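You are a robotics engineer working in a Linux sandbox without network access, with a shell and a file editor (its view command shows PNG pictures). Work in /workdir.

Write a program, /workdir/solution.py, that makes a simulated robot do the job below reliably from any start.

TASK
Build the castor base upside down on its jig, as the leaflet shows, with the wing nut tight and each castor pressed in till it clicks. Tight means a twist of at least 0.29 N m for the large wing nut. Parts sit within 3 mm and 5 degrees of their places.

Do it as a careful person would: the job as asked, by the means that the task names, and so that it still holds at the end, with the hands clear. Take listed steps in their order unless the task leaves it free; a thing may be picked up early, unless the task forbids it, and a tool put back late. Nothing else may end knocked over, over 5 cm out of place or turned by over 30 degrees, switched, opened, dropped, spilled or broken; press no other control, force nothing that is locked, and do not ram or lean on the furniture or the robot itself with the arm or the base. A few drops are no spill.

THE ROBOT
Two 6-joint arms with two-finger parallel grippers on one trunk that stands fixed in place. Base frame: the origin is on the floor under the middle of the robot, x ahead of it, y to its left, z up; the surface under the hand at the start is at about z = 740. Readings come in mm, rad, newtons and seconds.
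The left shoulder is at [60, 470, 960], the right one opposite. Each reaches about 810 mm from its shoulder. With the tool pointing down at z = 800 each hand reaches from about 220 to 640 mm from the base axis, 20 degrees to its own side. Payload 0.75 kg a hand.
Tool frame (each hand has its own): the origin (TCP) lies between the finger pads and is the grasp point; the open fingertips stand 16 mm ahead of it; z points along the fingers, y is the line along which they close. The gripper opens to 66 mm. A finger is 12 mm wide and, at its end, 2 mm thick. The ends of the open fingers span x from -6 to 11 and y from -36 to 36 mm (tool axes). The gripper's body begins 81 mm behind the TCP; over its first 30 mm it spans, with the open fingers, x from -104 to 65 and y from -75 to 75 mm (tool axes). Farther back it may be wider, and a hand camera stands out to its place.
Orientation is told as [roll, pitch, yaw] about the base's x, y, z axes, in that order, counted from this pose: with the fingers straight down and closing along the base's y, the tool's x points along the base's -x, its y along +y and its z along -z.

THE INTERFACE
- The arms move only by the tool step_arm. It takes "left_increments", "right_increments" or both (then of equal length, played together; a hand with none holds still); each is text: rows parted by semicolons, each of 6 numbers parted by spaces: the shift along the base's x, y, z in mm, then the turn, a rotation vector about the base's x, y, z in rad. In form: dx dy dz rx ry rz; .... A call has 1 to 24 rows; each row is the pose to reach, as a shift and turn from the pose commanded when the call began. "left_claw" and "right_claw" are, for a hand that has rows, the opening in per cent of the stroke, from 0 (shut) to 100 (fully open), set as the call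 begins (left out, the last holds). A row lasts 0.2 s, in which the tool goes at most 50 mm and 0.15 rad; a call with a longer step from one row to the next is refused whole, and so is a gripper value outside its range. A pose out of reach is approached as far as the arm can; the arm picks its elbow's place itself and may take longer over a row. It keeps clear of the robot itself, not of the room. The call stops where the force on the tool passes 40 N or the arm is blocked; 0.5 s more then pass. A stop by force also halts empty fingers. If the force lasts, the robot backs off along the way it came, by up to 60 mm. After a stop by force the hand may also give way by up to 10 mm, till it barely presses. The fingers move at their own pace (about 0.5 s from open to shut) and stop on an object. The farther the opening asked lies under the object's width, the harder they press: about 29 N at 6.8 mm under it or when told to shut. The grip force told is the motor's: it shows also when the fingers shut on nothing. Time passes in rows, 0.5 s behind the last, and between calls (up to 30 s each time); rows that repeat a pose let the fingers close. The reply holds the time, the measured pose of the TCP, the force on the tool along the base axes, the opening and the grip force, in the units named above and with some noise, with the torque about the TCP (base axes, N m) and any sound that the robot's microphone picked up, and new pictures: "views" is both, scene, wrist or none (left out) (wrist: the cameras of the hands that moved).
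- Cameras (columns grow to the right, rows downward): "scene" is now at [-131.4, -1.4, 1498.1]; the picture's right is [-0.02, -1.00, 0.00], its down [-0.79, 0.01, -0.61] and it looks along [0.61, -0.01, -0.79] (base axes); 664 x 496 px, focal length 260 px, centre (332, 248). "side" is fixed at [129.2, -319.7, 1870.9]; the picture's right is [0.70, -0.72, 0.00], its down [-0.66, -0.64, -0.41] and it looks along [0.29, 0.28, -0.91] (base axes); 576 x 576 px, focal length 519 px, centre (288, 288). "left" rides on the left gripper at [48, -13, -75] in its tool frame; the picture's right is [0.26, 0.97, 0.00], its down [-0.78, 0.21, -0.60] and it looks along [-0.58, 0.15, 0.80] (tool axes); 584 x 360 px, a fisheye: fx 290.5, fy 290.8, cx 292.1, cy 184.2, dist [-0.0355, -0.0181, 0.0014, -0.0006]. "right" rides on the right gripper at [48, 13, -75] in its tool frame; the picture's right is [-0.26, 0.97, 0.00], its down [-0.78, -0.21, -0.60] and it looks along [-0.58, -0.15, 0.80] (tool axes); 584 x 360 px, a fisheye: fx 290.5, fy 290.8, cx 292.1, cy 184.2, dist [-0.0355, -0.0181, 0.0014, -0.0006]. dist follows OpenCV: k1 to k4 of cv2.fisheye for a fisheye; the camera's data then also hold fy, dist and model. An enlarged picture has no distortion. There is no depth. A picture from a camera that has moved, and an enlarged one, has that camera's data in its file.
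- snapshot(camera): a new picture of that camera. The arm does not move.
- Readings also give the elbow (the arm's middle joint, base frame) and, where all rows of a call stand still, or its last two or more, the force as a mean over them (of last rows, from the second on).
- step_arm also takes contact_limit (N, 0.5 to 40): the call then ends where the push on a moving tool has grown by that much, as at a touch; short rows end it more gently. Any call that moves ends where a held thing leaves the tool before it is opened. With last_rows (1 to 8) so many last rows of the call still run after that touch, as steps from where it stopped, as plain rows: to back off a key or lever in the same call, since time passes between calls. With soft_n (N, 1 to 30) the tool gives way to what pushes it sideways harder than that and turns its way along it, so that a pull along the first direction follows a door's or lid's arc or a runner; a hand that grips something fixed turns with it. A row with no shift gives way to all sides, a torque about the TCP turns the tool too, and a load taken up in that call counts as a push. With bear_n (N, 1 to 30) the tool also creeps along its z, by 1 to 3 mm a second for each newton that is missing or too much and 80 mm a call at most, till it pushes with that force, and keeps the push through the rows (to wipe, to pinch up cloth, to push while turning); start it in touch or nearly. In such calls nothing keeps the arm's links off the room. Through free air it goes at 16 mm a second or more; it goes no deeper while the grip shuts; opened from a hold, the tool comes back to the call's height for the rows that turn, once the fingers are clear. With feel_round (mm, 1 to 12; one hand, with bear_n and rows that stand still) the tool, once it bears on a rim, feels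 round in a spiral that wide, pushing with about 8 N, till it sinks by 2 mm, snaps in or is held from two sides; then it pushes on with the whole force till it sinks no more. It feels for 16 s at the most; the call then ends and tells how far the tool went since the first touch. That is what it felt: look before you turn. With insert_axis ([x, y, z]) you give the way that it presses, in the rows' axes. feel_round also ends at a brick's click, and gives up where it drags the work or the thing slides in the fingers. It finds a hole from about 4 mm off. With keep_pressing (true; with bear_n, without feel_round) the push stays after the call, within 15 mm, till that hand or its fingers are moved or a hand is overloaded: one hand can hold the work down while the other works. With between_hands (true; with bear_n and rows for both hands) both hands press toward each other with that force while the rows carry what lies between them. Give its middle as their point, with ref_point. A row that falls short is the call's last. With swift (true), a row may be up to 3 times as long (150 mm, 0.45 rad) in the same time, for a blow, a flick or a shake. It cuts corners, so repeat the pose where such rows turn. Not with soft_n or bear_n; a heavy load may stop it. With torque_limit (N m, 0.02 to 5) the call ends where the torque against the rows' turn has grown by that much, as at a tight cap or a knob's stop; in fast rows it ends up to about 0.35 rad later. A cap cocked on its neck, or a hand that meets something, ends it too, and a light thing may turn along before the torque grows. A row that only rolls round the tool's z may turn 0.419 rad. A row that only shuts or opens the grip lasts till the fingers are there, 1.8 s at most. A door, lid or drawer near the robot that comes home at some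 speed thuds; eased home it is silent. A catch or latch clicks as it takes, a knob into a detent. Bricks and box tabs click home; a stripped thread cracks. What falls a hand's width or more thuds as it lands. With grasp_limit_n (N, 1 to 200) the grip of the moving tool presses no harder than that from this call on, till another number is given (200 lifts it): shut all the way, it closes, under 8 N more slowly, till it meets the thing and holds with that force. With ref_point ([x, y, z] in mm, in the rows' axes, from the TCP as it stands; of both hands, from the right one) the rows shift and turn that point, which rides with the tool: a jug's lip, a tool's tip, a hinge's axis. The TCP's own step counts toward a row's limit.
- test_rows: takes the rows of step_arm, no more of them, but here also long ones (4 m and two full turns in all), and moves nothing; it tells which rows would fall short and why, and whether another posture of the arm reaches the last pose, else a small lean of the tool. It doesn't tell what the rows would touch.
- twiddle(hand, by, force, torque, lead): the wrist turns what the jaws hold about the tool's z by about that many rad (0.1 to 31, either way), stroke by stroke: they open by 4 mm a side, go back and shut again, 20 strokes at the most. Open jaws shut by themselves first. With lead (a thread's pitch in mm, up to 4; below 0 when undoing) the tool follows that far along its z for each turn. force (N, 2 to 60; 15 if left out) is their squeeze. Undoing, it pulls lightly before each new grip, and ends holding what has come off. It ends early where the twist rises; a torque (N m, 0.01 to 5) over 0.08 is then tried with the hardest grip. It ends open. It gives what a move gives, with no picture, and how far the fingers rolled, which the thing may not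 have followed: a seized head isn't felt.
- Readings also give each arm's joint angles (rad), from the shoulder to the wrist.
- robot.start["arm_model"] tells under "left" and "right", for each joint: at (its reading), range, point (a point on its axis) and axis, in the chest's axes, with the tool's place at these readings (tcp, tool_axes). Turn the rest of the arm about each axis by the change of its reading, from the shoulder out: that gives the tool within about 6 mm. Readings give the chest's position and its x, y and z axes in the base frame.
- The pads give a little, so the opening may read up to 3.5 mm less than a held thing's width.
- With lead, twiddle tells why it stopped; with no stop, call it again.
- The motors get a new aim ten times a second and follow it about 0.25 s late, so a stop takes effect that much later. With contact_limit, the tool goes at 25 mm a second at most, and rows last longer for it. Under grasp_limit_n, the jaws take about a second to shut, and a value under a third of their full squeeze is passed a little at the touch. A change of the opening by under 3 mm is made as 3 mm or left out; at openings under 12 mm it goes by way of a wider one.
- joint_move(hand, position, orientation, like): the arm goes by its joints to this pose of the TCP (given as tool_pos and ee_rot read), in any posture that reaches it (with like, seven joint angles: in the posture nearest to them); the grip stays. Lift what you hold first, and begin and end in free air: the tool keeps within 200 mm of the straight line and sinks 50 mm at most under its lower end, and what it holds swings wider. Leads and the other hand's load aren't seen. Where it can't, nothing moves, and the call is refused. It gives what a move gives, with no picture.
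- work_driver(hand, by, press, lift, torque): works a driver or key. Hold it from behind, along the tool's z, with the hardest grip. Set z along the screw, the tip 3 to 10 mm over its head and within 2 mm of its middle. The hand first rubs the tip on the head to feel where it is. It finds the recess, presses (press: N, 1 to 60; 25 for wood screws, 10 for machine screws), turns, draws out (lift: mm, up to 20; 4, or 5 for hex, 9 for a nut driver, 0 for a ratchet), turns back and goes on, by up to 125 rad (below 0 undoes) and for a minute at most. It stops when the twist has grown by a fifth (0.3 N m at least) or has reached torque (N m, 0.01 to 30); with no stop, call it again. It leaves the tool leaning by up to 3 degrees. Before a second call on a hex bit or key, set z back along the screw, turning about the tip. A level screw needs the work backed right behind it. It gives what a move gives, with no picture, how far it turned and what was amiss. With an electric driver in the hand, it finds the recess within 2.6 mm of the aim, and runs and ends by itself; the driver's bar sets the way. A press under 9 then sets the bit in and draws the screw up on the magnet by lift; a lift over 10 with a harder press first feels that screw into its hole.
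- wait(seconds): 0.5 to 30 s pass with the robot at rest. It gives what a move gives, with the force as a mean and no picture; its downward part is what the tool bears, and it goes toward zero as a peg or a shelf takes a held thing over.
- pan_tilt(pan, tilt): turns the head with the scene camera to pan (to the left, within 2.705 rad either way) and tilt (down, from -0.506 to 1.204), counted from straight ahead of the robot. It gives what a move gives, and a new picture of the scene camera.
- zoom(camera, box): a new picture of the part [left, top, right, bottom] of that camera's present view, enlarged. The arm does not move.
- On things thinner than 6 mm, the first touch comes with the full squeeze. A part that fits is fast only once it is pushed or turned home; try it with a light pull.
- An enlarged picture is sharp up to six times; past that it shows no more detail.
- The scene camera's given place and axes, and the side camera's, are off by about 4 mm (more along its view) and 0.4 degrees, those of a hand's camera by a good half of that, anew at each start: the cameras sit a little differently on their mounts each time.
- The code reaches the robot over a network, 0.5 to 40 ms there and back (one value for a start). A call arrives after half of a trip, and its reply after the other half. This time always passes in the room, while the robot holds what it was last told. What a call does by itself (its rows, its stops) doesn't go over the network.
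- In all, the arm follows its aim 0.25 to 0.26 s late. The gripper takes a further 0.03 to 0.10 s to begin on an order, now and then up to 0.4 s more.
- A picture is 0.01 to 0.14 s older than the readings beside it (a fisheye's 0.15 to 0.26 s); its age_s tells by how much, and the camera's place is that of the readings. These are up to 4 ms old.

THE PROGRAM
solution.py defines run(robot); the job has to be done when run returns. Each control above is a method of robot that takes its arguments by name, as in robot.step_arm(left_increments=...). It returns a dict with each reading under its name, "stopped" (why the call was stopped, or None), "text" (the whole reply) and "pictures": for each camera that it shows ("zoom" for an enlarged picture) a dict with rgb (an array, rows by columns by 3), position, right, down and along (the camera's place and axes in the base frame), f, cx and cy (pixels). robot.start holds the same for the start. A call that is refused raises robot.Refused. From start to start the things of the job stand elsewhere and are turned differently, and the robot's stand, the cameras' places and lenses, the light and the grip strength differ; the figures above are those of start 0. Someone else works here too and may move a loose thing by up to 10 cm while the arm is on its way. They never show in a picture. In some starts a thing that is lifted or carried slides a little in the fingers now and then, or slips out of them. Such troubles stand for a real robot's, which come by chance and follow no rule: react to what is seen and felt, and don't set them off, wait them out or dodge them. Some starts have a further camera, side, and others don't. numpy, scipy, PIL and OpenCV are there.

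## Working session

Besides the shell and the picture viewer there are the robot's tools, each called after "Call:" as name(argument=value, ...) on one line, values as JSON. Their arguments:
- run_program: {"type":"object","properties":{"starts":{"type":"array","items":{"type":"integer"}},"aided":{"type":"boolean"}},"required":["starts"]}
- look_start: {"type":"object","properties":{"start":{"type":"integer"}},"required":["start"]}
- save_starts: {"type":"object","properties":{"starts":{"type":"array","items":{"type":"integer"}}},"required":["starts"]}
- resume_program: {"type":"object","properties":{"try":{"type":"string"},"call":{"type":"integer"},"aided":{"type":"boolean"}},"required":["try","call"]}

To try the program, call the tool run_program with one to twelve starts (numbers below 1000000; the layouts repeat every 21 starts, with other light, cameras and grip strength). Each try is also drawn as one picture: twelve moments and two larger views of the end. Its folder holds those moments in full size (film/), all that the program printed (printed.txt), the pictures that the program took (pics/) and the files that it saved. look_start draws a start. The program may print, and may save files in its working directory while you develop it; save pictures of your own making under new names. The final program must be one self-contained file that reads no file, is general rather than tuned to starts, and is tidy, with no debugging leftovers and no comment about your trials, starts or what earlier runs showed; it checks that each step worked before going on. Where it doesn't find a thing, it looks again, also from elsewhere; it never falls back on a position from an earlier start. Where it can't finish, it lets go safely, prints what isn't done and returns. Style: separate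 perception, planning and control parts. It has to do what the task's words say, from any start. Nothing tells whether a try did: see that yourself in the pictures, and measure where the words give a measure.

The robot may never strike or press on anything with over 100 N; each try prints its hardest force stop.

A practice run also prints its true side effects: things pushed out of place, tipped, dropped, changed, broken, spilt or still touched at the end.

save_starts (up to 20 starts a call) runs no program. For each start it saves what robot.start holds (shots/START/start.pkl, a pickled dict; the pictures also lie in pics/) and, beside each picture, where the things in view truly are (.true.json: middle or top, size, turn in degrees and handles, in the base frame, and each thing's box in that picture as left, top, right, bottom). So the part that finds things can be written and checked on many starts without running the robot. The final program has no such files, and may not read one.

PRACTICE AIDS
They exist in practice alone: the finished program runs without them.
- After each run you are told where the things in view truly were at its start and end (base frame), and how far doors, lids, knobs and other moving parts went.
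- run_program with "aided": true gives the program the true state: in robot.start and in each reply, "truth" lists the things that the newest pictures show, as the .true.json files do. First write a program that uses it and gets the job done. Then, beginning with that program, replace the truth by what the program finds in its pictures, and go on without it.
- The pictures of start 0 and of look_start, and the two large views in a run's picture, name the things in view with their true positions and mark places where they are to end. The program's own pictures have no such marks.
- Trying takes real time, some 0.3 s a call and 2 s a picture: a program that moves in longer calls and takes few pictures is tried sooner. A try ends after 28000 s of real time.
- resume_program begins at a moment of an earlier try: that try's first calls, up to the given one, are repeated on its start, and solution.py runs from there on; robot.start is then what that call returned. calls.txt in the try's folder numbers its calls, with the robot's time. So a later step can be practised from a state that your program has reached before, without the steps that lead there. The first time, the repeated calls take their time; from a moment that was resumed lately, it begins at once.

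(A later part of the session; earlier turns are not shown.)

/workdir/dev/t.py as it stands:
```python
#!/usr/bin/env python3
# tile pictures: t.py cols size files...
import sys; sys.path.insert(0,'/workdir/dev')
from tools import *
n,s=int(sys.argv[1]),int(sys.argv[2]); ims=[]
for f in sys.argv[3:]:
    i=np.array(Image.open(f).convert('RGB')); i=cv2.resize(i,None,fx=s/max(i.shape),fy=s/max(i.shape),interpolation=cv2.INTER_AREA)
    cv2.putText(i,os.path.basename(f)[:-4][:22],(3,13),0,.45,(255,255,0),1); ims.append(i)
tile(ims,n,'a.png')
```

View /workdir/viz/a.png

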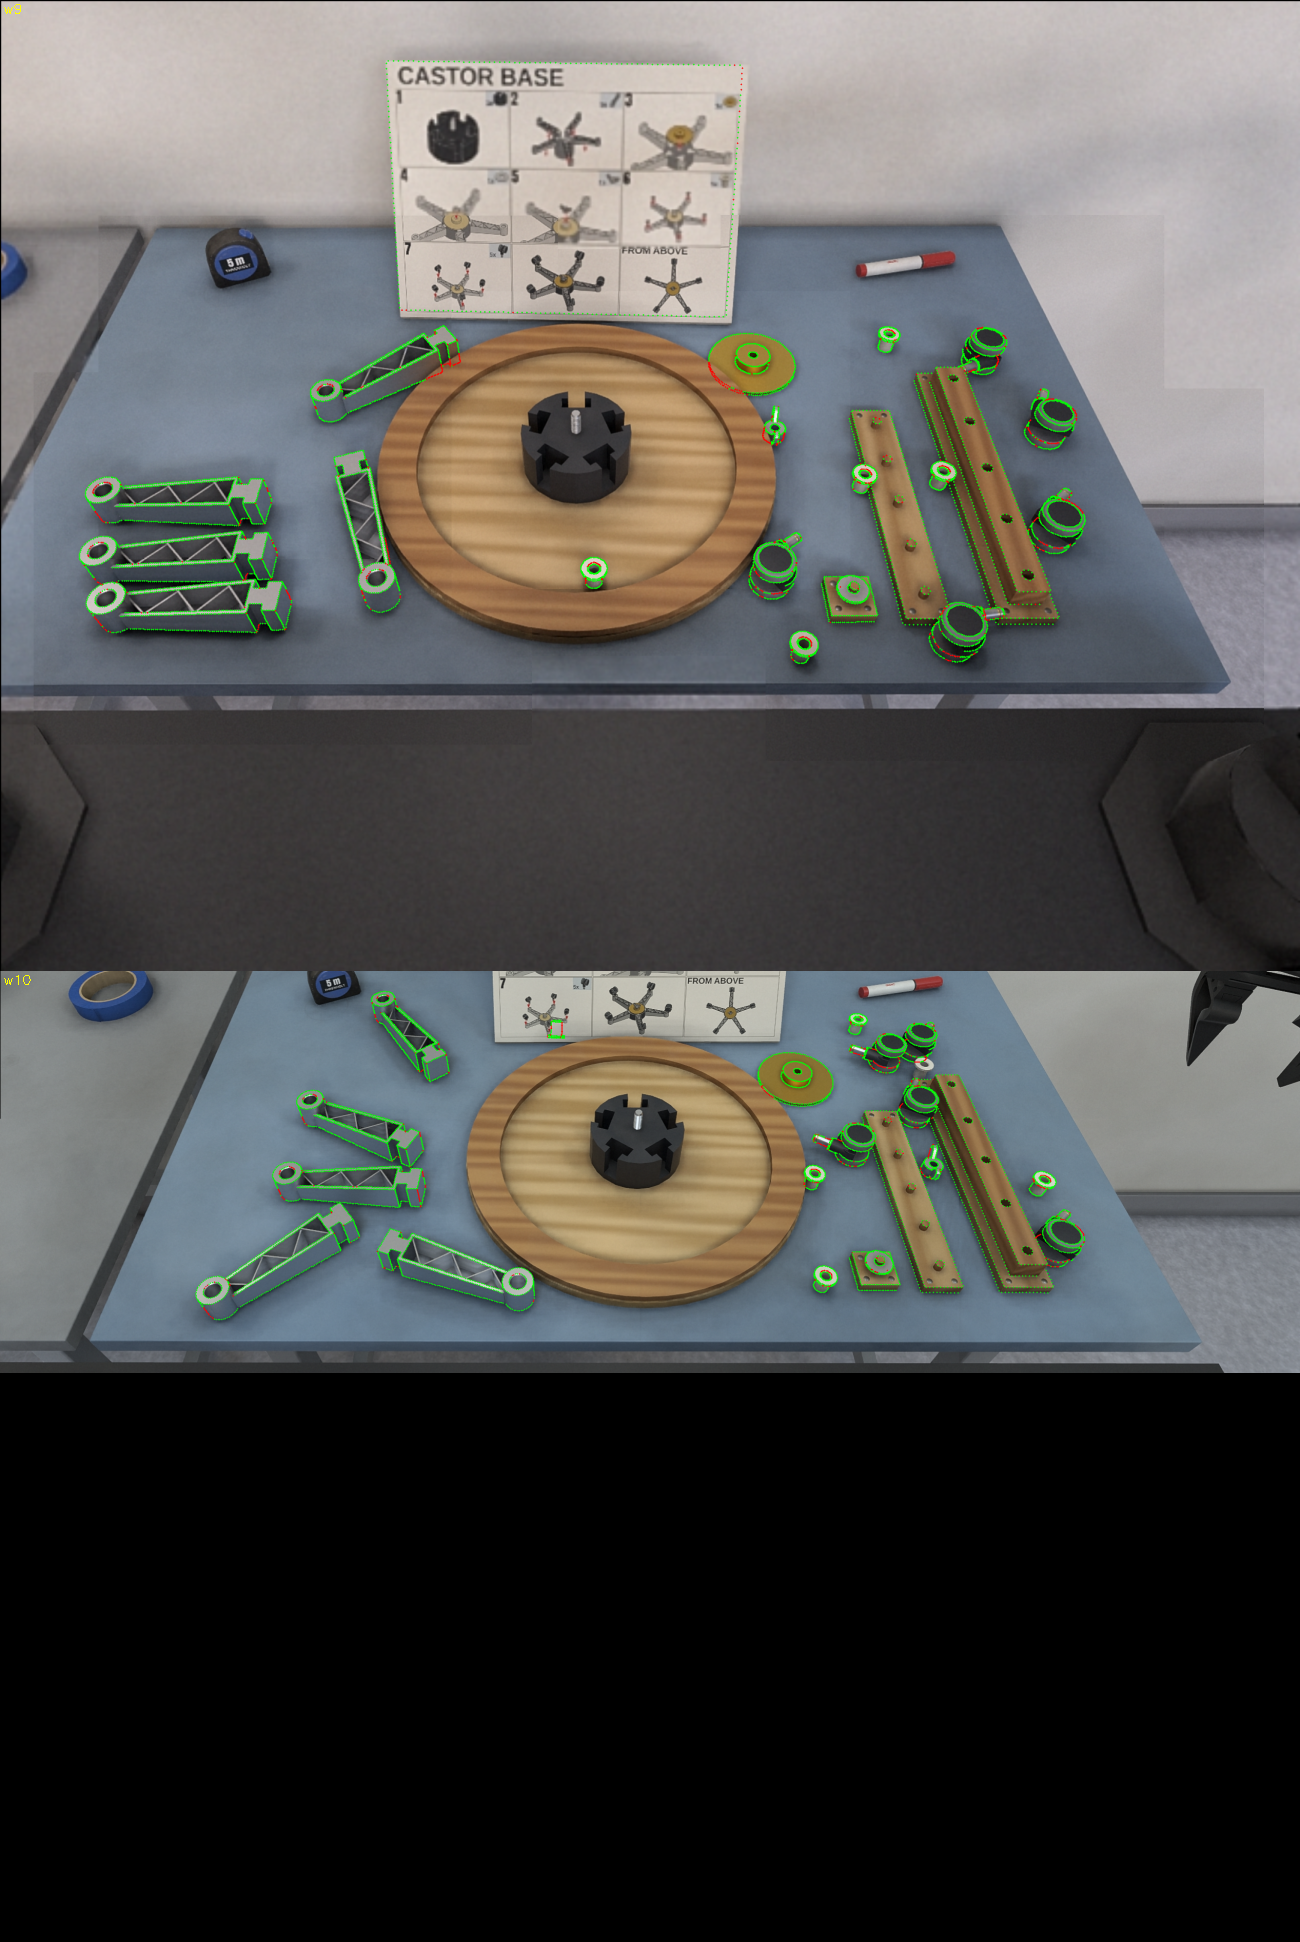

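Call:
run_program(starts=[52,53,70,64])

```text
start 52: the program ran to its end; ended at 1313 s after 1169 calls; force stops 1, the hardest at 44 N; side effects: none; picture: runs/038_start52/film.png
truly, at the start (base frame, mm): stool leg middle [331.0, 325.0, 760.0], turned 130.0 degrees; castor bush middle [448.0, -584.0, 752.0], turned -101.0 degrees; stool leg middle [320.0, 123.0, 760.0], turned -109.0 degrees; castor bush middle [457.0, -304.0, 752.0], turned 174.0 degrees; stool leg middle [441.0, 267.0, 760.0], turned 87.0 degrees; castor bush middle [312.0, -286.0, 752.0], turned 173.0 degrees; stool leg middle [537.0, 274.0, 760.0], turned 64.0 degrees; castor bush middle [653.0, -498.0, 752.0], turned -38.0 degrees; stool leg middle [719.0, 234.0, 760.0], turned 36.0 degrees; castor bush middle [749.0, -429.0, 752.0], turned 73.0 degrees; clamp disc middle [647.0, -321.0, 748.0], turned -177.0 degrees; clamp washer middle [330.0, -350.0, 763.0], turned -90.0 degrees; stool castor middle [372.0, -581.0, 761.0], turned -140.0 degrees; stool castor middle [690.0, -435.0, 761.0], turned -30.0 degrees; stool castor middle [518.0, -347.0, 761.0], turned -32.0 degrees; stool castor middle [592.0, -477.0, 761.0], turned -120.0 degrees
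truly, at the end (base frame, mm): stool leg middle [623.0, -87.0, 782.0], turned -2.0 degrees; castor bush middle [566.0, 100.0, 790.0], turned 40.0 degrees; stool leg middle [399.0, -153.0, 782.0], turned -146.0 degrees; castor bush middle [696.0, -90.0, 790.0], turned 95.0 degrees; stool leg middle [541.0, 32.0, 782.0], turned 70.0 degrees; castor bush middle [346.0, 35.0, 790.0], turned 106.0 degrees; stool leg middle [403.0, -10.0, 782.0], turned 142.0 degrees; castor bush middle [339.0, -193.0, 790.0], turned 37.0 degrees; stool leg middle [540.0, -200.0, 782.0], turned -71.0 degrees; castor bush middle [564.0, -269.0, 790.0], turned -41.0 degrees; clamp disc middle [500.0, -84.0, 810.0], turned 30.0 degrees; clamp washer middle [501.0, -84.0, 819.0], turned 15.0 degrees; stool castor middle [692.0, -103.0, 810.0], turned -106.0 degrees; stool castor middle [554.0, 108.0, 810.0], turned 145.0 degrees; stool castor middle [567.0, -255.0, 810.0], turned 78.0 degrees; stool castor middle [344.0, -207.0, 810.0], turned -71.0 degrees
Trying again: the right arm stopped: stopped in row 3 (right hand): the force on the tool passed its limit at 44 N (the readings are from after the stop); the commanded pose is now the measured one.
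The castor base is built.

start 53: the program ran to its end; ended at 1758 s after 1470 calls; force stops 0; side effects: sb castor3 on the floor; picture: runs/038_start53/film.png
truly, at the start (base frame, mm): stool leg middle [402.0, 80.0, 760.0], turned -168.0 degrees; castor bush middle [492.0, -608.0, 752.0], turned -153.0 degrees; stool leg middle [341.0, 277.0, 760.0], turned 128.0 degrees; castor bush middle [663.0, -288.0, 752.0], turned -48.0 degrees; stool leg middle [449.0, 232.0, 760.0], turned 91.0 degrees; castor bush middle [351.0, -170.0, 764.0], turned 88.0 degrees; stool leg middle [543.0, 238.0, 760.0], turned 91.0 degrees; castor bush middle [513.0, -664.0, 752.0], turned -106.0 degrees; stool leg middle [702.0, 269.0, 760.0], turned 114.0 degrees; castor bush middle [502.0, -269.0, 764.0], turned 165.0 degrees; clamp disc middle [729.0, -463.0, 748.0], turned 77.0 degrees; clamp washer middle [330.0, -400.0, 763.0], turned -90.0 degrees; stool castor middle [407.0, -401.0, 761.0], turned 40.0 degrees; stool castor middle [550.0, -431.0, 761.0], turned 124.0 degrees; stool castor middle [614.0, -492.0, 761.0], turned 139.0 degrees; stool castor middle [743.0, -412.0, 751.0], turned 95.0 degrees
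truly, at the end (base frame, mm): stool leg middle [500.0, -259.0, 782.0], turned -89.0 degrees; castor bush middle [501.0, -331.0, 790.0], turned -30.0 degrees; stool leg middle [615.0, -179.0, 782.0], turned -21.0 degrees; castor bush middle [312.0, -188.0, 790.0], turned -145.0 degrees; stool leg middle [576.0, -39.0, 782.0], turned 52.0 degrees; castor bush middle [392.0, 26.0, 790.0], turned -117.0 degrees; stool leg middle [432.0, -34.0, 782.0], turned 124.0 degrees; castor bush middle [683.0, -205.0, 790.0], turned -21.0 degrees; stool leg middle [382.0, -169.0, 782.0], turned -165.0 degrees; castor bush middle [620.0, 18.0, 790.0], turned -158.0 degrees; clamp disc middle [500.0, -135.0, 810.0], turned 143.0 degrees; clamp washer middle [500.0, -136.0, 819.0], turned 115.0 degrees; stool castor middle [326.0, -185.0, 810.0], turned 13.0 degrees; stool castor middle [491.0, -341.0, 810.0], turned -133.0 degrees; stool castor middle [380.0, 18.0, 810.0], turned -145.0 degrees; stool castor middle [283.0, 711.0, 21.0], turned 7.0 degrees
Trying again: a move of the left arm is out of reach.
Trying again: the left arm stopped: stopped in row 2 (left hand): the held thing left the tool; the commanded pose is now the measured one.
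Not done: 1 x castor not fitted.

start 70: the program ran to its end; ended at 1226 s after 1109 calls; force stops 0; side effects: none; picture: runs/038_start70/film.png
truly, at the start (base frame, mm): stool leg middle [293.0, 348.0, 760.0], turned 82.0 degrees; castor bush middle [585.0, -293.0, 752.0], turned 19.0 degrees; stool leg middle [387.0, 215.0, 760.0], turned 90.0 degrees; castor bush middle [274.0, -472.0, 752.0], turned 134.0 degrees; stool leg middle [460.0, 234.0, 760.0], turned 91.0 degrees; castor bush middle [266.0, -179.0, 752.0], turned 130.0 degrees; stool leg middle [514.0, 273.0, 760.0], turned 90.0 degrees; castor bush middle [510.0, -242.0, 764.0], turned 53.0 degrees; stool leg middle [665.0, 255.0, 760.0], turned 52.0 degrees; castor bush middle [341.0, -577.0, 752.0], turned -103.0 degrees; clamp disc middle [725.0, -479.0, 748.0], turned 72.0 degrees; clamp washer middle [330.0, -350.0, 763.0], turned -90.0 degrees; stool castor middle [590.0, -407.0, 761.0], turned 17.0 degrees; stool castor middle [507.0, -365.0, 761.0], turned -57.0 degrees; stool castor middle [767.0, -427.0, 761.0], turned 153.0 degrees; stool castor middle [715.0, -530.0, 761.0], turned -44.0 degrees
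truly, at the end (base frame, mm): stool leg middle [400.0, -155.0, 782.0], turned -146.0 degrees; castor bush middle [340.0, -195.0, 790.0], turned -86.0 degrees; stool leg middle [402.0, -10.0, 782.0], turned 142.0 degrees; castor bush middle [566.0, -268.0, 790.0], turned -160.0 degrees; stool leg middle [623.0, -86.0, 782.0], turned -2.0 degrees; castor bush middle [696.0, -89.0, 790.0], turned -50.0 degrees; stool leg middle [540.0, 32.0, 782.0], turned 70.0 degrees; castor bush middle [565.0, 99.0, 790.0], turned 153.0 degrees; stool leg middle [541.0, -200.0, 782.0], turned -70.0 degrees; castor bush middle [346.0, 34.0, 790.0], turned -128.0 degrees; clamp disc middle [500.0, -85.0, 810.0], turned -38.0 degrees; clamp washer middle [501.0, -84.0, 819.0], turned 28.0 degrees; stool castor middle [553.0, 108.0, 810.0], turned 146.0 degrees; stool castor middle [681.0, -89.0, 810.0], turned -180.0 degrees; stool castor middle [335.0, -182.0, 810.0], turned 110.0 degrees; stool castor middle [557.0, -279.0, 810.0], turned -129.0 degrees
Trying again: a move of the left arm is out of reach.
The castor base is built.

start 64: the program ran to its end; ended at 1310 s after 1195 calls; force stops 0; side effects: none; picture: runs/038_start64/film.png
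truly, at the start (base frame, mm): stool leg middle [298.0, 334.0, 760.0], turned 112.0 degrees; castor bush middle [543.0, -489.0, 765.0], turned -34.0 degrees; stool leg middle [389.0, 298.0, 760.0], turned -90.0 degrees; castor bush middle [398.0, -108.0, 764.0], turned -103.0 degrees; stool leg middle [448.0, 234.0, 760.0], turned 93.0 degrees; castor bush middle [335.0, -461.0, 752.0], turned 110.0 degrees; stool leg middle [535.0, 260.0, 760.0], turned 93.0 degrees; castor bush middle [655.0, -466.0, 752.0], turned 89.0 degrees; stool leg middle [679.0, 219.0, 760.0], turned -97.0 degrees; castor bush middle [661.0, -114.0, 764.0], turned 138.0 degrees; clamp disc middle [625.0, -338.0, 748.0], turned -65.0 degrees; clamp washer middle [330.0, -350.0, 763.0], turned -90.0 degrees; stool castor middle [620.0, -593.0, 761.0], turned -118.0 degrees; stool castor middle [273.0, -498.0, 761.0], turned 147.0 degrees; stool castor middle [671.0, -286.0, 761.0], turned 53.0 degrees; stool castor middle [442.0, -602.0, 761.0], turned 86.0 degrees
truly, at the end (base frame, mm): stool leg middle [538.0, -201.0, 782.0], turned -71.0 degrees; castor bush middle [348.0, 38.0, 790.0], turned -39.0 degrees; stool leg middle [623.0, -89.0, 782.0], turned -3.0 degrees; castor bush middle [696.0, -94.0, 790.0], turned 24.0 degrees; stool leg middle [543.0, 31.0, 782.0], turned 69.0 degrees; castor bush middle [337.0, -191.0, 790.0], turned 8.0 degrees; stool leg middle [404.0, -8.0, 782.0], turned 141.0 degrees; castor bush middle [569.0, 98.0, 790.0], turned -111.0 degrees; stool leg middle [398.0, -152.0, 782.0], turned -147.0 degrees; castor bush middle [562.0, -269.0, 790.0], turned 0.0 degrees; clamp disc middle [501.0, -85.0, 810.0], turned 43.0 degrees; clamp washer middle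 [500.0, -84.0, 819.0], turned -107.0 degrees; stool castor middle [573.0, -262.0, 810.0], turned 32.0 degrees; stool castor middle [344.0, 51.0, 810.0], turned 110.0 degrees; stool castor middle [707.0, -101.0, 810.0], turned -32.0 degrees; stool castor middle [335.0, -205.0, 810.0], turned -102.0 degrees
Trying again: the leg does not go into its seat.
The castor base is built.
```

```bash
cd /workdir/runs; for r in 038_start*; do echo "== $r"; awk '/MOVE/{n=0;s=0} /look miss/{n++} / slide/{s++} /FITTED/{printf "%s:%d/%d ",$4,n,s}' $r/notes.txt; echo; grep "TROUBLE\|STOP\|LOST\|REFUSED\|confirm\|close_view" $r/notes.txt | cut -c1-200; done; cat ../dev/n.sh
```

```text
== 038_start52
leg:5/0 leg:8/3 leg:7/2 leg:9/2 leg:4/0 clamp:4/0 washer:6/0 wing:4/0 bush:3/0 bush:3/0 bush:3/0 bush:3/0 bush:3/0 castor:4/0 castor:4/0 castor:3/0 castor:5/0 castor:5/0 
[144 153s] TROUBLE Replan  ['fit_one', 'carry_out', '_', 'carry_out', 'seat', 'finish']
[1002 1144s]     find_load castor LOST s0.00 n0 d[0. 0. 0. 0. 0. 0.]  cpu 0.3
[1022 1162s] STOP stopped in row 3 (right hand): the force on the tool passed its limit at 44 N (the readings are from after the stop); the commanded pose is now the measured one
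[1022 1162s] TROUBLE Stopped the right arm stopped: stopped in row 3 (right hand): the force on the tool passed its limit at 44 N (the readings are from after the stop); the commanded pose is now the 
[1029 1173s]     find_load castor LOST s0.00 n0 d[0. 0. 0. 0. 0. 0.]  cpu 0.3
[1035 1179s]     find_released castor LOST s0.00 n0 d[0. 0. 0. 0. 0. 0.] castor  s0.51 n312 d[ 18.    5.5   1.7   0.5   2.4 -17.6]  cpu 0.3
== 038_start53
leg:9/0 leg:14/5 leg:5/0 leg:4/0 leg:5/1 clamp:4/0 washer:3/0 wing:3/0 bush:3/0 bush:3/0 bush:3/0 bush:3/0 bush:4/0 castor:3/0 castor:4/0 castor:3/0 castor:4/0 
[244 284s] TROUBLE Trouble a move of the left arm is out of reach ['fit_one', 'carry_out', '_', 'carry_out', 'seat', 'enter', '_', 'slide', 'trace']
[504 593s]     find_released leg LOST s0.00 n0 d[0. 0. 0. 0. 0. 0.] leg LOST s0.00 n0 d[0. 0. 0. 0. 0. 0.]  cpu 0.3
[504 593s] TROUBLE Mislaid the leg is not where it was ['fit_one', 'carry_out', '_', 'carry_out', 'put_down', '_', 'release']
[681 799s] STOP stopped in row 12 (right hand): the held thing left the tool; the commanded pose is now the measured one
[1040 1210s]     find_load castor LOST s0.00 n0 d[0. 0. 0. 0. 0. 0.]  cpu 0.3
[1058 1236s] STOP stopped in row 2 (left hand): the held thing left the tool; the commanded pose is now the measured one
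[1058 1236s] TROUBLE Stopped the left arm stopped: stopped in row 2 (left hand): the held thing left the tool; the commanded pose is now the measured one ['fit_one', 'carry_out', '_', 'carry_out', 'se
[1180 1377s] close_view cpu 1.0 turned -20.9 fitted 17 missing {'castor': 1} loose []
[1182 1379s] close_view cpu 1.6 turned -20.9 fitted 17 missing {'castor': 1} loose []
[1186 1384s] close_view cpu 0.3 turned -20.9 fitted 17 missing {'castor': 1} loose []
[1190 1388s] close_view cpu 1.1 turned -20.9 fitted 17 missing {'castor': 1} loose []
[1194 1393s] close_view cpu 0.3 turned -20.9 fitted 17 missing {'castor': 1} loose []
[1198 1398s] close_view cpu 1.8 turned -20.9 fitted 17 missing {'castor': 1} loose []
[1202 1403s] close_view cpu 0.3 turned -20.9 fitted 17 missing {'castor': 1} loose []
[1206 1407s] close_view cpu 2.8 turned -20.9 fitted 17 missing {'castor': 1} loose []
[1210 1413s] close_view cpu 1.0 turned -20.9 fitted 17 missing {'castor': 1} loose []
[1214 1418s] close_view cpu 2.1 turned -20.9 fitted 17 missing {'castor': 1} loose []
[1220 1431s] close_view cpu 3.4 turned -20.9 fitted 17 missing {'castor': 1} loose []
[1224 1437s] close_view cpu 2.7 turned -20.9 fitted 17 missing {'castor': 1} loose []
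[1228 1444s] close_view cpu 1.7 turned -20.9 fitted 17 missing {'castor': 1} loose []
[1232 1449s] close_view cpu 3.0 turned -20.9 fitted 17 missing {'castor': 1} loose []
[1236 1456s] close_view cpu 2.0 turned -20.9 fitted 17 missing {'castor': 1} loose []
[1240 1462s] close_view cpu 1.8 turned -20.9 fitted 17 missing {'castor': 1} loose []
[1244 1467s] close_view cpu 2.3 turned -20.9 fitted 17 missing {'castor': 1} loose []
[1248 1473s] close_view cpu 1.5 turned -20.9 fitted 17 missing {'castor': 1} loose []
[1252 1479s] close_view cpu 2.0 turned -20.9 fitted 17 missing {'castor': 1} loose []
[1256 1484s] close_view cpu 1.6 turned -20.9 fitted 17 missing {'castor': 1} loose []
[1260 1489s] close_view cpu 1.4 turned -20.9 fitted 17 missing {'castor': 1} loose []
[1264 1495s] close_view cpu 0.9 turned -20.9 fitted 17 missing {'castor': 1} loose []
[1282 1509s] close_view cpu 0.4 turned -19.9 fitted 17 missing {'castor': 1} loose []
[1284 1511s] close_view cpu 1.3 turned -19.9 fitted 17 missing {'castor': 1} loose []
[1288 1516s] close_view cpu 0.3 turned -19.9 fitted 17 missing {'castor': 1} loose []
[1292 1520s] close_view cpu 1.1 turned -19.9 fitted 17 missing {'castor': 1} loose []
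[1296 1524s] close_view cpu 0.3 turned -19.9 fitted 17 missing {'castor': 1} loose []
[1300 1529s] close_view cpu 1.2 turned -19.9 fitted 17 missing {'castor': 1} loose []
[1304 1534s] close_view cpu 0.4 turned -19.9 fitted 17 missing {'castor': 1} loose []
[1308 1538s] close_view cpu 2.3 turned -19.9 fitted 17 missing {'castor': 1} loose []
[1312 1544s] close_view cpu 0.9 turned -19.9 fitted 17 missing {'castor': 1} loose []
[1316 1548s] close_view cpu 2.1 turned -19.9 fitted 17 missing {'castor': 1} loose []
[1322 1561s] close_view cpu 3.4 turned -19.9 fitted 17 missing {'castor': 1} loose []
[1326 1568s] close_view cpu 2.5 turned -19.9 fitted 17 missing {'castor': 1} loose []
[1330 1574s] close_view cpu 1.7 turned -19.9 fitted 17 missing {'castor': 1} loose []
[1334 1580s] close_view cpu 2.9 turned -19.9 fitted 17 missing {'castor': 1} loose []
[1338 1586s] close_view cpu 2.0 turned -19.9 fitted 17 missing {'castor': 1} loose []
[1342 1592s] close_view cpu 1.9 turned -19.9 fitted 17 missing {'castor': 1} loose []
[1346 1597s] close_view cpu 2.3 turned -19.9 fitted 17 missing {'castor': 1} loose []
[1350 1603s] close_view cpu 1.5 turned -19.9 fitted 17 missing {'castor': 1} loose []
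[1354 1609s] close_view cpu 1.7 turned -19.9 fitted 17 missing {'castor': 1} loose []
[1358 1614s] close_view cpu 1.5 turned -19.9 fitted 17 missing {'castor': 1} loose []
[1362 1619s] close_view cpu 1.4 turned -19.9 fitted 17 missing {'castor': 1} loose []
[1366 1625s] close_view cpu 0.9 turned -19.9 fitted 17 missing {'castor': 1} loose []
[1384 1639s] close_view cpu 0.4 turned -19.9 fitted 17 missing {'castor': 1} loose []
[1386 1641s] close_view cpu 1.2 turned -19.9 fitted 17 missing {'castor': 1} loose []
[1390 1645s] close_view cpu 0.3 turned -19.9 fitted 17 missing {'castor': 1} loose []
[1394 1649s] close_view cpu 1.1 turned -19.9 fitted 17 missing {'castor': 1} loose []
[1398 1654s] close_view cpu 0.3 turned -19.9 fitted 17 missing {'castor': 1} loose []
[1402 1659s] close_view cpu 1.2 turned -19.9 fitted 17 missing {'castor': 1} loose []
[1406 1663s] close_view cpu 0.4 turned -19.9 fitted 17 missing {'castor': 1} loose []
[1410 1668s] close_view cpu 2.3 turned -19.9 fitted 17 missing {'castor': 1} loose []
[1414 1673s] close_view cpu 0.9 turned -19.9 fitted 17 missing {'castor': 1} loose []
[1418 1678s] close_view cpu 1.9 turned -19.9 fitted 17 missing {'castor': 1} loose []
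[1424 1690s] close_view cpu 3.4 turned -19.9 fitted 17 missing {'castor': 1} loose []
[1428 1697s] close_view cpu 2.6 turned -19.9 fitted 17 missing {'castor': 1} loose []
[1432 1703s] close_view cpu 1.8 turned -19.9 fitted 17 missing {'castor': 1} loose []
[1436 1709s] close_view cpu 2.7 turned -19.9 fitted 17 missing {'castor': 1} loose []
[1440 1715s] close_view cpu 2.0 turned -19.9 fitted 17 missing {'castor': 1} loose []
[1444 1721s] close_view cpu 1.8 turned -19.9 fitted 17 missing {'castor': 1} loose []
[1448 1726s] close_view cpu 2.3 turned -19.9 fitted 17 missing {'castor': 1} loose []
[1452 1732s] close_view cpu 1.4 turned -19.9 fitted 17 missing {'castor': 1} loose []
[1456 1738s] close_view cpu 1.9 turned -19.9 fitted 17 missing {'castor': 1} loose []
[1460 1743s] close_view cpu 1.6 turned -19.9 fitted 17 missing {'castor': 1} loose []
[1464 1748s] close_view cpu 1.4 turned -19.9 fitted 17 missing {'castor': 1} loose []
[1468 1754s] close_view cpu 0.9 turned -19.9 fitted 17 missing {'castor': 1} loose []
== 038_start64
leg:12/3 leg:4/1 leg:6/1 leg:5/1 leg:9/2 clamp:5/0 washer:3/0 wing:3/0 bush:3/0 bush:3/0 bush:4/0 bush:3/0 bush:4/1 castor:4/0 castor:4/0 castor:3/0 castor:3/0 castor:5/0 
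[236 237s] TROUBLE Trouble the leg does not go into its seat ['fit_one', 'carry_out', '_', 'carry_out', 'seat', 'enter']
== 038_start70
leg:6/1 leg:9/0 leg:3/0 leg:4/0 leg:5/0 clamp:4/0 washer:3/0 wing:4/0 bush:3/0 bush:3/0 bush:3/0 bush:3/0 bush:3/0 castor:4/0 castor:5/0 castor:4/0 castor:5/0 castor:3/0 
[192 199s] TROUBLE Trouble a move of the left arm is out of reach ['fit_one', 'carry_out', '_', 'carry_out', 'seat', 'enter', '_', 'slide', 'trace']
[818 918s]     refine bush LOST s0.00 n0 d[0. 0. 0. 0. 0. 0.]  cpu 0.2
[820 921s] close_view cpu 0.7 turned 74.6 fitted 12 missing {} loose [('cast', 418, -568, 761), ('cast', 596, -414, 761), ('cast', 506, -369, 760), ('cast', 574, -599, 763), ('cast', 411, -341, 762), 
[820 921s] TROUBLE Mislaid the bush is not where it was ['fit_one', 'carry_out', '_', 'carry_out', 'sight']
[1012 1123s]     find_support leg LOST s0.00 n0 d[0. 0. 0. 0. 0. 0.]  cpu 0.1
#!/bin/bash
# n.sh run lo hi [extra-exclude]: compact notes
awk -F'[][ ]' -v lo=$2 -v hi=$3 '$2+0>=lo && $2+0<=hi' /workdir/runs/$1/notes.txt | grep -v "${4:-zzzz}" | sed 's/ cpu [0-9.]*//; s/  */ /g; s/\[ /[/g; s/the commanded pose is now.*//; s/ loose .*//' | cut -c1-${5:-190}
```

```bash
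cd /workdir; dev/n.sh 038_start53 985 1075
```

```text
[985 1138s] sync right moved [-0.2 0.2 -0.3 -0. 0. -0. ] bias was [0. 0. 0.1 -0. 0.1 0. ] miss [-1. -0.6 2. -0.2 0.2 -0.1] strength 14.0 res 5.9 True
[987 1139s] find_load castor s0.67 n332 d[0. 0.4 0.2 -0.1 0. -0.5] 
[989 1141s] release [403.4 -661.6 761.2] off [0.6 -0.8 1.1 -0.2 0. -0.2] tilt 0 q [-0.46 0.51 1.82 -0.01 0.8 2.53] F [-5.8 1.7 8.1]
[993 1145s] find_released castor s0.69 n352 d[0.3 -0.7 1.1 1. 1. 0.4] 
[993 1145s] MOVE right castor [420.2 -650.6 762.2] cost 0.7 
[996 1152s] refine castor s0.70 n345 d[-0.2 -0. 0.7 -1.4 -1.1 -0.6] 
[996 1152s] seated_slot None
[999 1155s] grasp 234 tilt 34 q [-0.39 0.95 1.16 -0.13 1.61 -0.24] miss [-0.8 -0.1 0.4 0.2 0.3 0.1] width 44.6 of 44.4 F [-0.7 0.8 3.4]
[1000 1157s] lift [-0.2 0. 31.9 -0.1 0.1 -0.1] res 3.84
[1002 1162s] sync right moved [-1. -0.3 0.7 0.1 0.3 0.1] bias was [-0. 0.3 0.3 0.1 0. 0. ] miss [-1. -0.3 0.2 0.1 0.4 -0.4] strength 14.0 res 3.7 True
[1004 1163s] find_load castor s0.75 n251 d[-0.1 0.3 1.1 -0. -0.4 0.4] 
[1004 1163s] find_support leg s0.77 n514 d[7.2 -2.6 -0.4 -0.2 0.2 4. ] 
[1004 1163s] look miss [5.6 -26.7 36.9] rot [0.2 -0.1 -4. ] F [-3.8 0.4 -0.8] w 44.6 m 39
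[1011 1168s] find_load castor s0.72 n251 d[-0. 0. 0. 0. -0. 0.1] 
[1011 1168s] find_support leg s0.77 n520 d[-0.6 0.4 -0.4 0. 0.1 0.1] 
[1011 1168s] look miss [-0.9 -0.2 23.7] rot [0.1 0.2 0. ] F [4.4 -0.1 -0.9] w 44.6 m 32
[1014 1170s] find_load castor s0.75 n251 d[0. -0. -0. 0. 0. 0.] 
[1014 1170s] find_support leg s0.77 n516 d[0.5 0.1 0.3 0. -0. -0.1] 
[1014 1170s] look miss [0.6 0.2 24.5] rot [0.2 -0.1 -0.1] F [-1.7 -0.1 -0.7] w 44.6 m 30
[1016 1172s] find_load castor s0.75 n226 d[-0. 0. -0. -0. -0.1 0. ] 
[1016 1172s] find_support leg s0.74 n522 d[-0.2 0.2 -0.2 0.1 0.1 0.1] 
[1016 1172s] look miss [0.2 -0.8 12. ] rot [-0.2 -0. -0.1] F [-1.3 0.6 1.6] w 44.6 m 58
[1018 1175s] press 10 tip [0.4 -1.7 -0.2] rot [-1.5 -1.4 2.3] F [5.6 4.9 19.3]
[1019 1176s] HEARD snap
[1019 1176s] press 16 tip [0.1 -3.7 -2.5] rot [-4. -1.6 2.8] F [8.3 8.7 28.7]
[1019 1176s] release [496.7 -329.7 802.5] off [-0.5 -2.2 -2.1 -4. -1.6 2.8] tilt 52 q [0.04 0.96 1.03 0.58 1.84 -2.45] F [8.3 8.7 28.7]
[1023 1180s] find_released castor s0.74 n306 d[-0.1 -0.2 0.4 -0.1 -0.5 1.4] 
[1023 1180s] seated_slot leg s0.75 n514 d[0.2 -2.5 -0.5 -0. 0.2 0.3] 4
[1023 1180s] FITTED castor 4
[1023 1180s] MOVE left castor [357.6 144.6 754.6] cost 5.5 staging
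[1025 1188s] sync right moved [-0.1 0.4 -1. 0. 0.1 -0.4] bias was [-0.2 0.2 0.2 0.3 0.1 -0.2] miss [-0.9 -1.2 2.3 -0.2 -0.6 -0.2] strength 14.0 res 9.8 True
[1027 1193s] sync left moved [0.2 -0. 0.1 0.1 0.1 -0.1] bias was [0.1 0.1 0.2 0.1 -0. 0.1] miss [-2.2 1.3 -3.1 0.5 0.4 -0.1] strength 14.0 res 4.7 True
[1029 1194s] refine castor s0.60 n346 d[1.4 0. 0.1 -1.2 0.2 -0.3] 
[1029 1194s] seated_slot None
[1034 1200s] grasp 410 tilt 30 q [1.07 0.77 1.48 -0.45 1.19 -0.47] miss [0.2 0.7 0.4 0.4 0.3 -0.1] width 38.4 of 40.0 F [-1.7 1.6 0. ]
[1035 1202s] lift [0.8 -0.3 33. 0.2 -0.1 -0.1] res 4.58
[1038 1210s] sync left moved [-0.5 0.4 -0.1 0.1 0.1 0.1] bias was [0. 0.5 -0. -0.3 0.1 -0.1] miss [-0.5 0.4 -1.7 0.5 0.1 -0.2] strength 14.0 res 4.1 True
[1040 1210s] find_load castor LOST s0.00 n0 d[0. 0. 0. 0. 0. 0.] 
[1043 1214s] release [398.4 336.8 761.2] off [-0.6 0.3 0.8 0.6 0.2 -0.2] tilt 61 q [0.63 1.01 1.22 -0.55 1.8 2.71] F [0.6 -0.8 10.7]
[1047 1217s] find_released castor s0.50 n354 d[0.5 -1.1 1.2 0.5 0.2 1.5] 
[1047 1217s] MOVE left castor [418.4 341.4 762.4] cost 0.8 
[1050 1224s] refine castor s0.52 n340 d[-1.3 6.7 0.1 0.5 1.7 -10.8] 
[1050 1224s] seated_slot None
[1054 1229s] grasp 234 tilt 37 q [0.42 0.9 1.27 -0.11 1.59 -0.12] miss [-1.1 0.3 -1.2 -0.1 -0.2 -0.2] width 40.3 of 44.4 F [-2.8 1.5 -0.5]
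[1055 1230s] lift [0.5 -0.3 31.6 -0.1 -0.1 -0.1] res 4.18
[1057 1236s] sync left moved [1.2 0.1 -0.9 -0.2 0. 0.2] bias was [0.1 0.3 0.3 -0.1 0. 0. ] miss [-0.1 -1.2 0.8 -0.1 -0.2 -0.3] strength 14.0 res 3.4 True
[1058 1236s] STOP stopped in row 2 (left hand): the held thing left the tool; 
[1058 1236s] TROUBLE Stopped the left arm stopped: stopped in row 2 (left hand): the held thing left the tool; 
[1059 1237s] HEARD thud, thud, thud
[1059 1237s] sync left moved [0. 0.2 0.1 0.1 0. 0. ] bias was [0. 0. 0. 0. 0. 0.] strength 14.0 res 3.7 True
[1061 1243s] sync left moved [-0.6 0.1 -0.7 0. 0.1 -0.1] bias was [0.1 0. 0. -0. -0. 0.1] miss [-0.3 -0.4 -1.1 0. 0.2 -0.1] strength 14.0 res 9.8 True
[1073 1243s] overview turned -19.7 fitted 15 missing {'castor': 1}
[1073 1243s] MOVE right castor [616.5 -487.5 758.7] cost 5.2 staging
[1075 1255s] sync right moved [1.9 -0. 0.3 0.1 -0.3 0.1] bias was [0.1 -0.1 0.2 -0. 0.1 0. ] miss [-0. 1.1 0.1 0. -0. 0.2] strength 14.0 res 4.3 True
```

```bash
cd /workdir; dev/n.sh 038_start52 975 1060
```

```text
[976 1104s] find_load castor s0.79 n167 d[0.1 -0.2 0.9 0.1 1.4 -0.3] 
[979 1107s] release [676.3 -355.8 761.2] off [2. 0.1 1.4 -0. -0.7 0.3] tilt 31 q [0.28 0.93 1.1 -0.6 0.91 -1.88] F [1.3 0.9 5.1]
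[983 1111s] find_released castor s0.70 n296 d[3.3 -0.1 0.6 -0.1 -2. 1. ] 
[983 1111s] MOVE right castor [721.8 -505.5 761.6] cost 1.0 
[985 1113s] refine castor s0.56 n344 d[11.6 15.1 1.1 -0.9 -1.4 30.6] 
[989 1124s] refine castor s0.59 n340 d[-0. 0.2 0.5 -0.4 0. -0.2] 
[989 1124s] seated_slot None
[996 1131s] grasp 3 tilt 34 q [-0.1 0.94 1.16 0.31 0.52 2.59] miss [-0.7 1.1 -0.7 -0.6 -1. -0.1] width 40.0 of 44.4 F [-0.2 0.1 -0.5]
[997 1132s] lift [-1.1 1.6 28.1 0.4 0.6 0.2] res 2.82
[1000 1143s] sync right moved [-0.7 0.1 -0.4 0.2 0.1 0.3] bias was [0. 0.4 0.1 0.3 0.1 0.1] miss [-0.5 1.1 -2.5 -0. 0.4 0. ] strength 14.0 res 4.1 True
[1002 1144s] find_load castor LOST s0.00 n0 d[0. 0. 0. 0. 0. 0.] 
[1002 1144s] find_support leg s0.71 n312 d[4.4 4.7 0.8 -0.3 0.4 -3.7] 
[1002 1144s] look miss [36.8 -63.1 31.7] rot [0.3 -0. 3.6] F [3.3 2.5 -1.1] w 40.0 m 61
[1010 1150s] find_load castor s0.57 n246 d[2.6 0.9 4.8 2.8 -1.1 2.8] 
[1010 1150s] find_support leg s0.74 n162 d[-2.1 1.5 -0.9 -0.3 -0.2 -0.4] 
[1010 1150s] look miss [5.3 0.7 31.9] rot [3. -1. 3.3] F [-0.2 -0.5 0.1] w 40.0 m -1
[1015 1153s] find_load castor s0.55 n247 d[0.3 0.5 -0.2 0.9 -0.6 -0.1] 
[1015 1153s] find_support leg s0.70 n193 d[-0.3 -1. -0.2 -0.1 0.2 -0.5] 
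[1015 1153s] look miss [-0.2 -0.2 25.2] rot [-0.4 0.6 0.5] F [1.1 1.2 -1. ] w 40.0 m 12
[1017 1155s] find_load castor s0.59 n222 d[1.3 -0.8 -0.6 -1.2 -2.7 0.7] 
[1017 1155s] find_support leg s0.59 n214 d[1. 0.7 0.2 0.3 0.1 0.4] 
[1017 1155s] look miss [-0.6 -2.2 10.7] rot [-2.2 -0.9 -0.4] F [-1.7 -2.6 3.2] w 40.0 m 44
[1019 1158s] press 10 tip [-0.3 -11.1 -5.9] rot [-2.9 -2. 2.5] F [1.5 1. 19. ]
[1020 1160s] press 16 tip [0.1 -12. -6.1] rot [-3.3 -3.4 3.9] F [-2.1 4.3 30.1]
[1021 1161s] press 21 tip [1.3 -13.3 -6.2] rot [-3.8 -5. 5.1] F [2.4 10.5 38.1]
[1022 1162s] STOP stopped in row 3 (right hand): the force on the tool passed its limit at 44 N (the readings are from after the stop); 
[1022 1162s] press 25 tip [1. -14.3 -6.4] rot [-4.1 -5.4 5.6] F [-1.6 -0.6 -0.3]
[1022 1162s] TROUBLE Stopped the right arm stopped: stopped in row 3 (right hand): the force on the tool passed its limit at 44 N (the readings are from after the stop); 
[1024 1164s] sync right moved [-0.3 -0.2 0.9 0.1 0.2 -0.1] bias was [-0.1 0.2 0.2 0.6 0.2 -0.2] strength 14.0 res 4.2 True
[1027 1172s] sync right moved [-0.5 -0.3 -0.7 -0.2 0.1 0.1] bias was [-0.1 0.4 -0.2 0.1 0.2 -0. ] miss [-2.3 -0.7 -4.3 -0. 0.8 -0.1] strength 14.0 res 4.1 True
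[1029 1173s] find_load castor LOST s0.00 n0 d[0. 0. 0. 0. 0. 0.] 
[1031 1176s] release [429.4 -588.4 761.2] off [0. -1.4 5.6 0.1 0.5 0.6] tilt 34 q [-0.19 0.89 1.26 -0.25 1.59 -0.3 ] F [-9.8 2.4 19.5]
[1035 1179s] find_released castor LOST s0.00 n0 d[0. 0. 0. 0. 0. 0.] castor s0.51 n312 d[18. 5.5 1.7 0.5 2.4 -17.6] 
[1037 1183s] sync right moved [-1.5 0.4 -0.3 0. 0.4 0. ] bias was [0. 0.5 -0.2 -0.1 0.1 -0.2] miss [0.4 -0.6 -0.6 -0.1 0.2 0.1] strength 14.0 res 9.8 True
[1049 1183s] overview turned 20.7 fitted 16 missing {}
[1049 1183s] MOVE right castor [463.7 -591.9 760.6] cost 0.8 
[1051 1190s] sync right moved [1.3 -0.3 -0.1 -0. -0.2 -0.1] bias was [-0.1 -0. 0.3 -0.2 0.2 -0. ] miss [-2.3 -1. -1.1 0. 0.6 0. ] strength 14.0 res 3.4 True
[1053 1191s] refine castor s0.67 n343 d[0.9 2.2 0.9 0.3 0.4 0.4] 
[1053 1191s] seated_slot None
[1058 1197s] grasp 234 tilt 36 q [-0.41 1.01 1.05 0.21 1.72 0.28] miss [-1. 0.5 1. 0.2 0.4 -0.2] width 44.4 of 44.4 F [-4.7 2.1 2.5]
[1059 1198s] lift [-0.5 -0. 31.7 0. -0. 0.1] res 3.60
```

```bash
cd /workdir; python3 dev/t.py 4 460 runs/038_start53/s/{1029,1040,1047,1050}.jpg runs/038_start52/s/{0985,0989,1002,1010}.jpg; grep -n "castor" runs/038_start53/notes.txt | grep -v "look\|overview\|close_view" | head -30 | cut -c1-150
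```

```text
309:[555 642s] MOVE right castor [ 742.3 -406.2  752.1] cost 13.0 staging
312:[561 654s]     refine castor  s0.69 n357 d[-4.2  1.6  3.1 -0.8  0.3 -1. ]  cpu 0.1
316:[571 667s]     find_load castor  s0.67 n282 d[ 0.5  3.5  1.6 -0.3  0.2  3.4]  cpu 0.2
318:[577 673s]     find_released castor  s0.63 n356 d[ 1.8  2.4 -1.5  1.3  4.6 -0.4]  cpu 0.2
523:[943 1086s] MOVE right castor [ 407.7 -406.5  760.1] cost 0.9 
525:[947 1094s]     refine castor  s0.72 n343 d[-0.4  0.6  1.6 -0.5  0.3 -0.4]  cpu 0.1
530:[958 1106s]     find_load castor  s0.76 n249 d[-0.   0.   0.   0.2  0.   0.1]  cpu 0.1
533:[964 1111s]     find_load castor  s0.75 n250 d[ 0.   0.  -0.   0.2  0.1  0.2]  cpu 0.1
536:[966 1113s]     find_load castor  s0.75 n228 d[-0.   0.  -0.   0.1 -0.1 -0.1]  cpu 0.2
543:[973 1120s]     find_released castor  s0.73 n299 d[-1.2 -1.2 -0.1  1.3  1.2 -1.7]  cpu 0.1
545:[973 1120s] FITTED castor 3
546:[973 1120s] MOVE right castor [ 553.8 -428.1  758.8] cost 5.0 staging
548:[977 1129s]     refine castor  s0.75 n352 d[-2.1  1.9  3.   0.2  0.3  0.8]  cpu 0.2
553:[987 1139s]     find_load castor  s0.67 n332 d[ 0.   0.4  0.2 -0.1  0.  -0.5]  cpu 0.2
555:[993 1145s]     find_released castor  s0.69 n352 d[ 0.3 -0.7  1.1  1.   1.   0.4]  cpu 0.1
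556:[993 1145s] MOVE right castor [ 420.2 -650.6  762.2] cost 0.7 
557:[996 1152s]     refine castor  s0.70 n345 d[-0.2 -0.   0.7 -1.4 -1.1 -0.6]  cpu 0.1
562:[1004 1163s]     find_load castor  s0.75 n251 d[-0.1  0.3  1.1 -0.  -0.4  0.4]  cpu 0.2
565:[1011 1168s]     find_load castor  s0.72 n251 d[-0.   0.   0.   0.  -0.   0.1]  cpu 0.2
568:[1014 1170s]     find_load castor  s0.75 n251 d[ 0. -0. -0.  0.  0.  0.]  cpu 0.2
571:[1016 1172s]     find_load castor  s0.75 n226 d[-0.   0.  -0.  -0.  -0.1  0. ]  cpu 0.2
578:[1023 1180s]     find_released castor  s0.74 n306 d[-0.1 -0.2  0.4 -0.1 -0.5  1.4]  cpu 0.1
580:[1023 1180s] FITTED castor 4
581:[1023 1180s] MOVE left castor [357.6 144.6 754.6] cost 5.5 staging
584:[1029 1194s]     refine castor  s0.60 n346 d[ 1.4  0.   0.1 -1.2  0.2 -0.3]  cpu 0.2
589:[1040 1210s]     find_load castor LOST s0.00 n0 d[0. 0. 0. 0. 0. 0.]  cpu 0.3
591:[1047 1217s]     find_released castor  s0.50 n354 d[ 0.5 -1.1  1.2  0.5  0.2  1.5]  cpu 0.2
592:[1047 1217s] MOVE left castor [418.4 341.4 762.4] cost 0.8 
593:[1050 1224s]     refine castor  s0.52 n340 d[ -1.3   6.7   0.1   0.5   1.7 -10.8]  cpu 0.2
604:[1073 1243s] MOVE right castor [ 616.5 -487.5  758.7] cost 5.2 staging
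```

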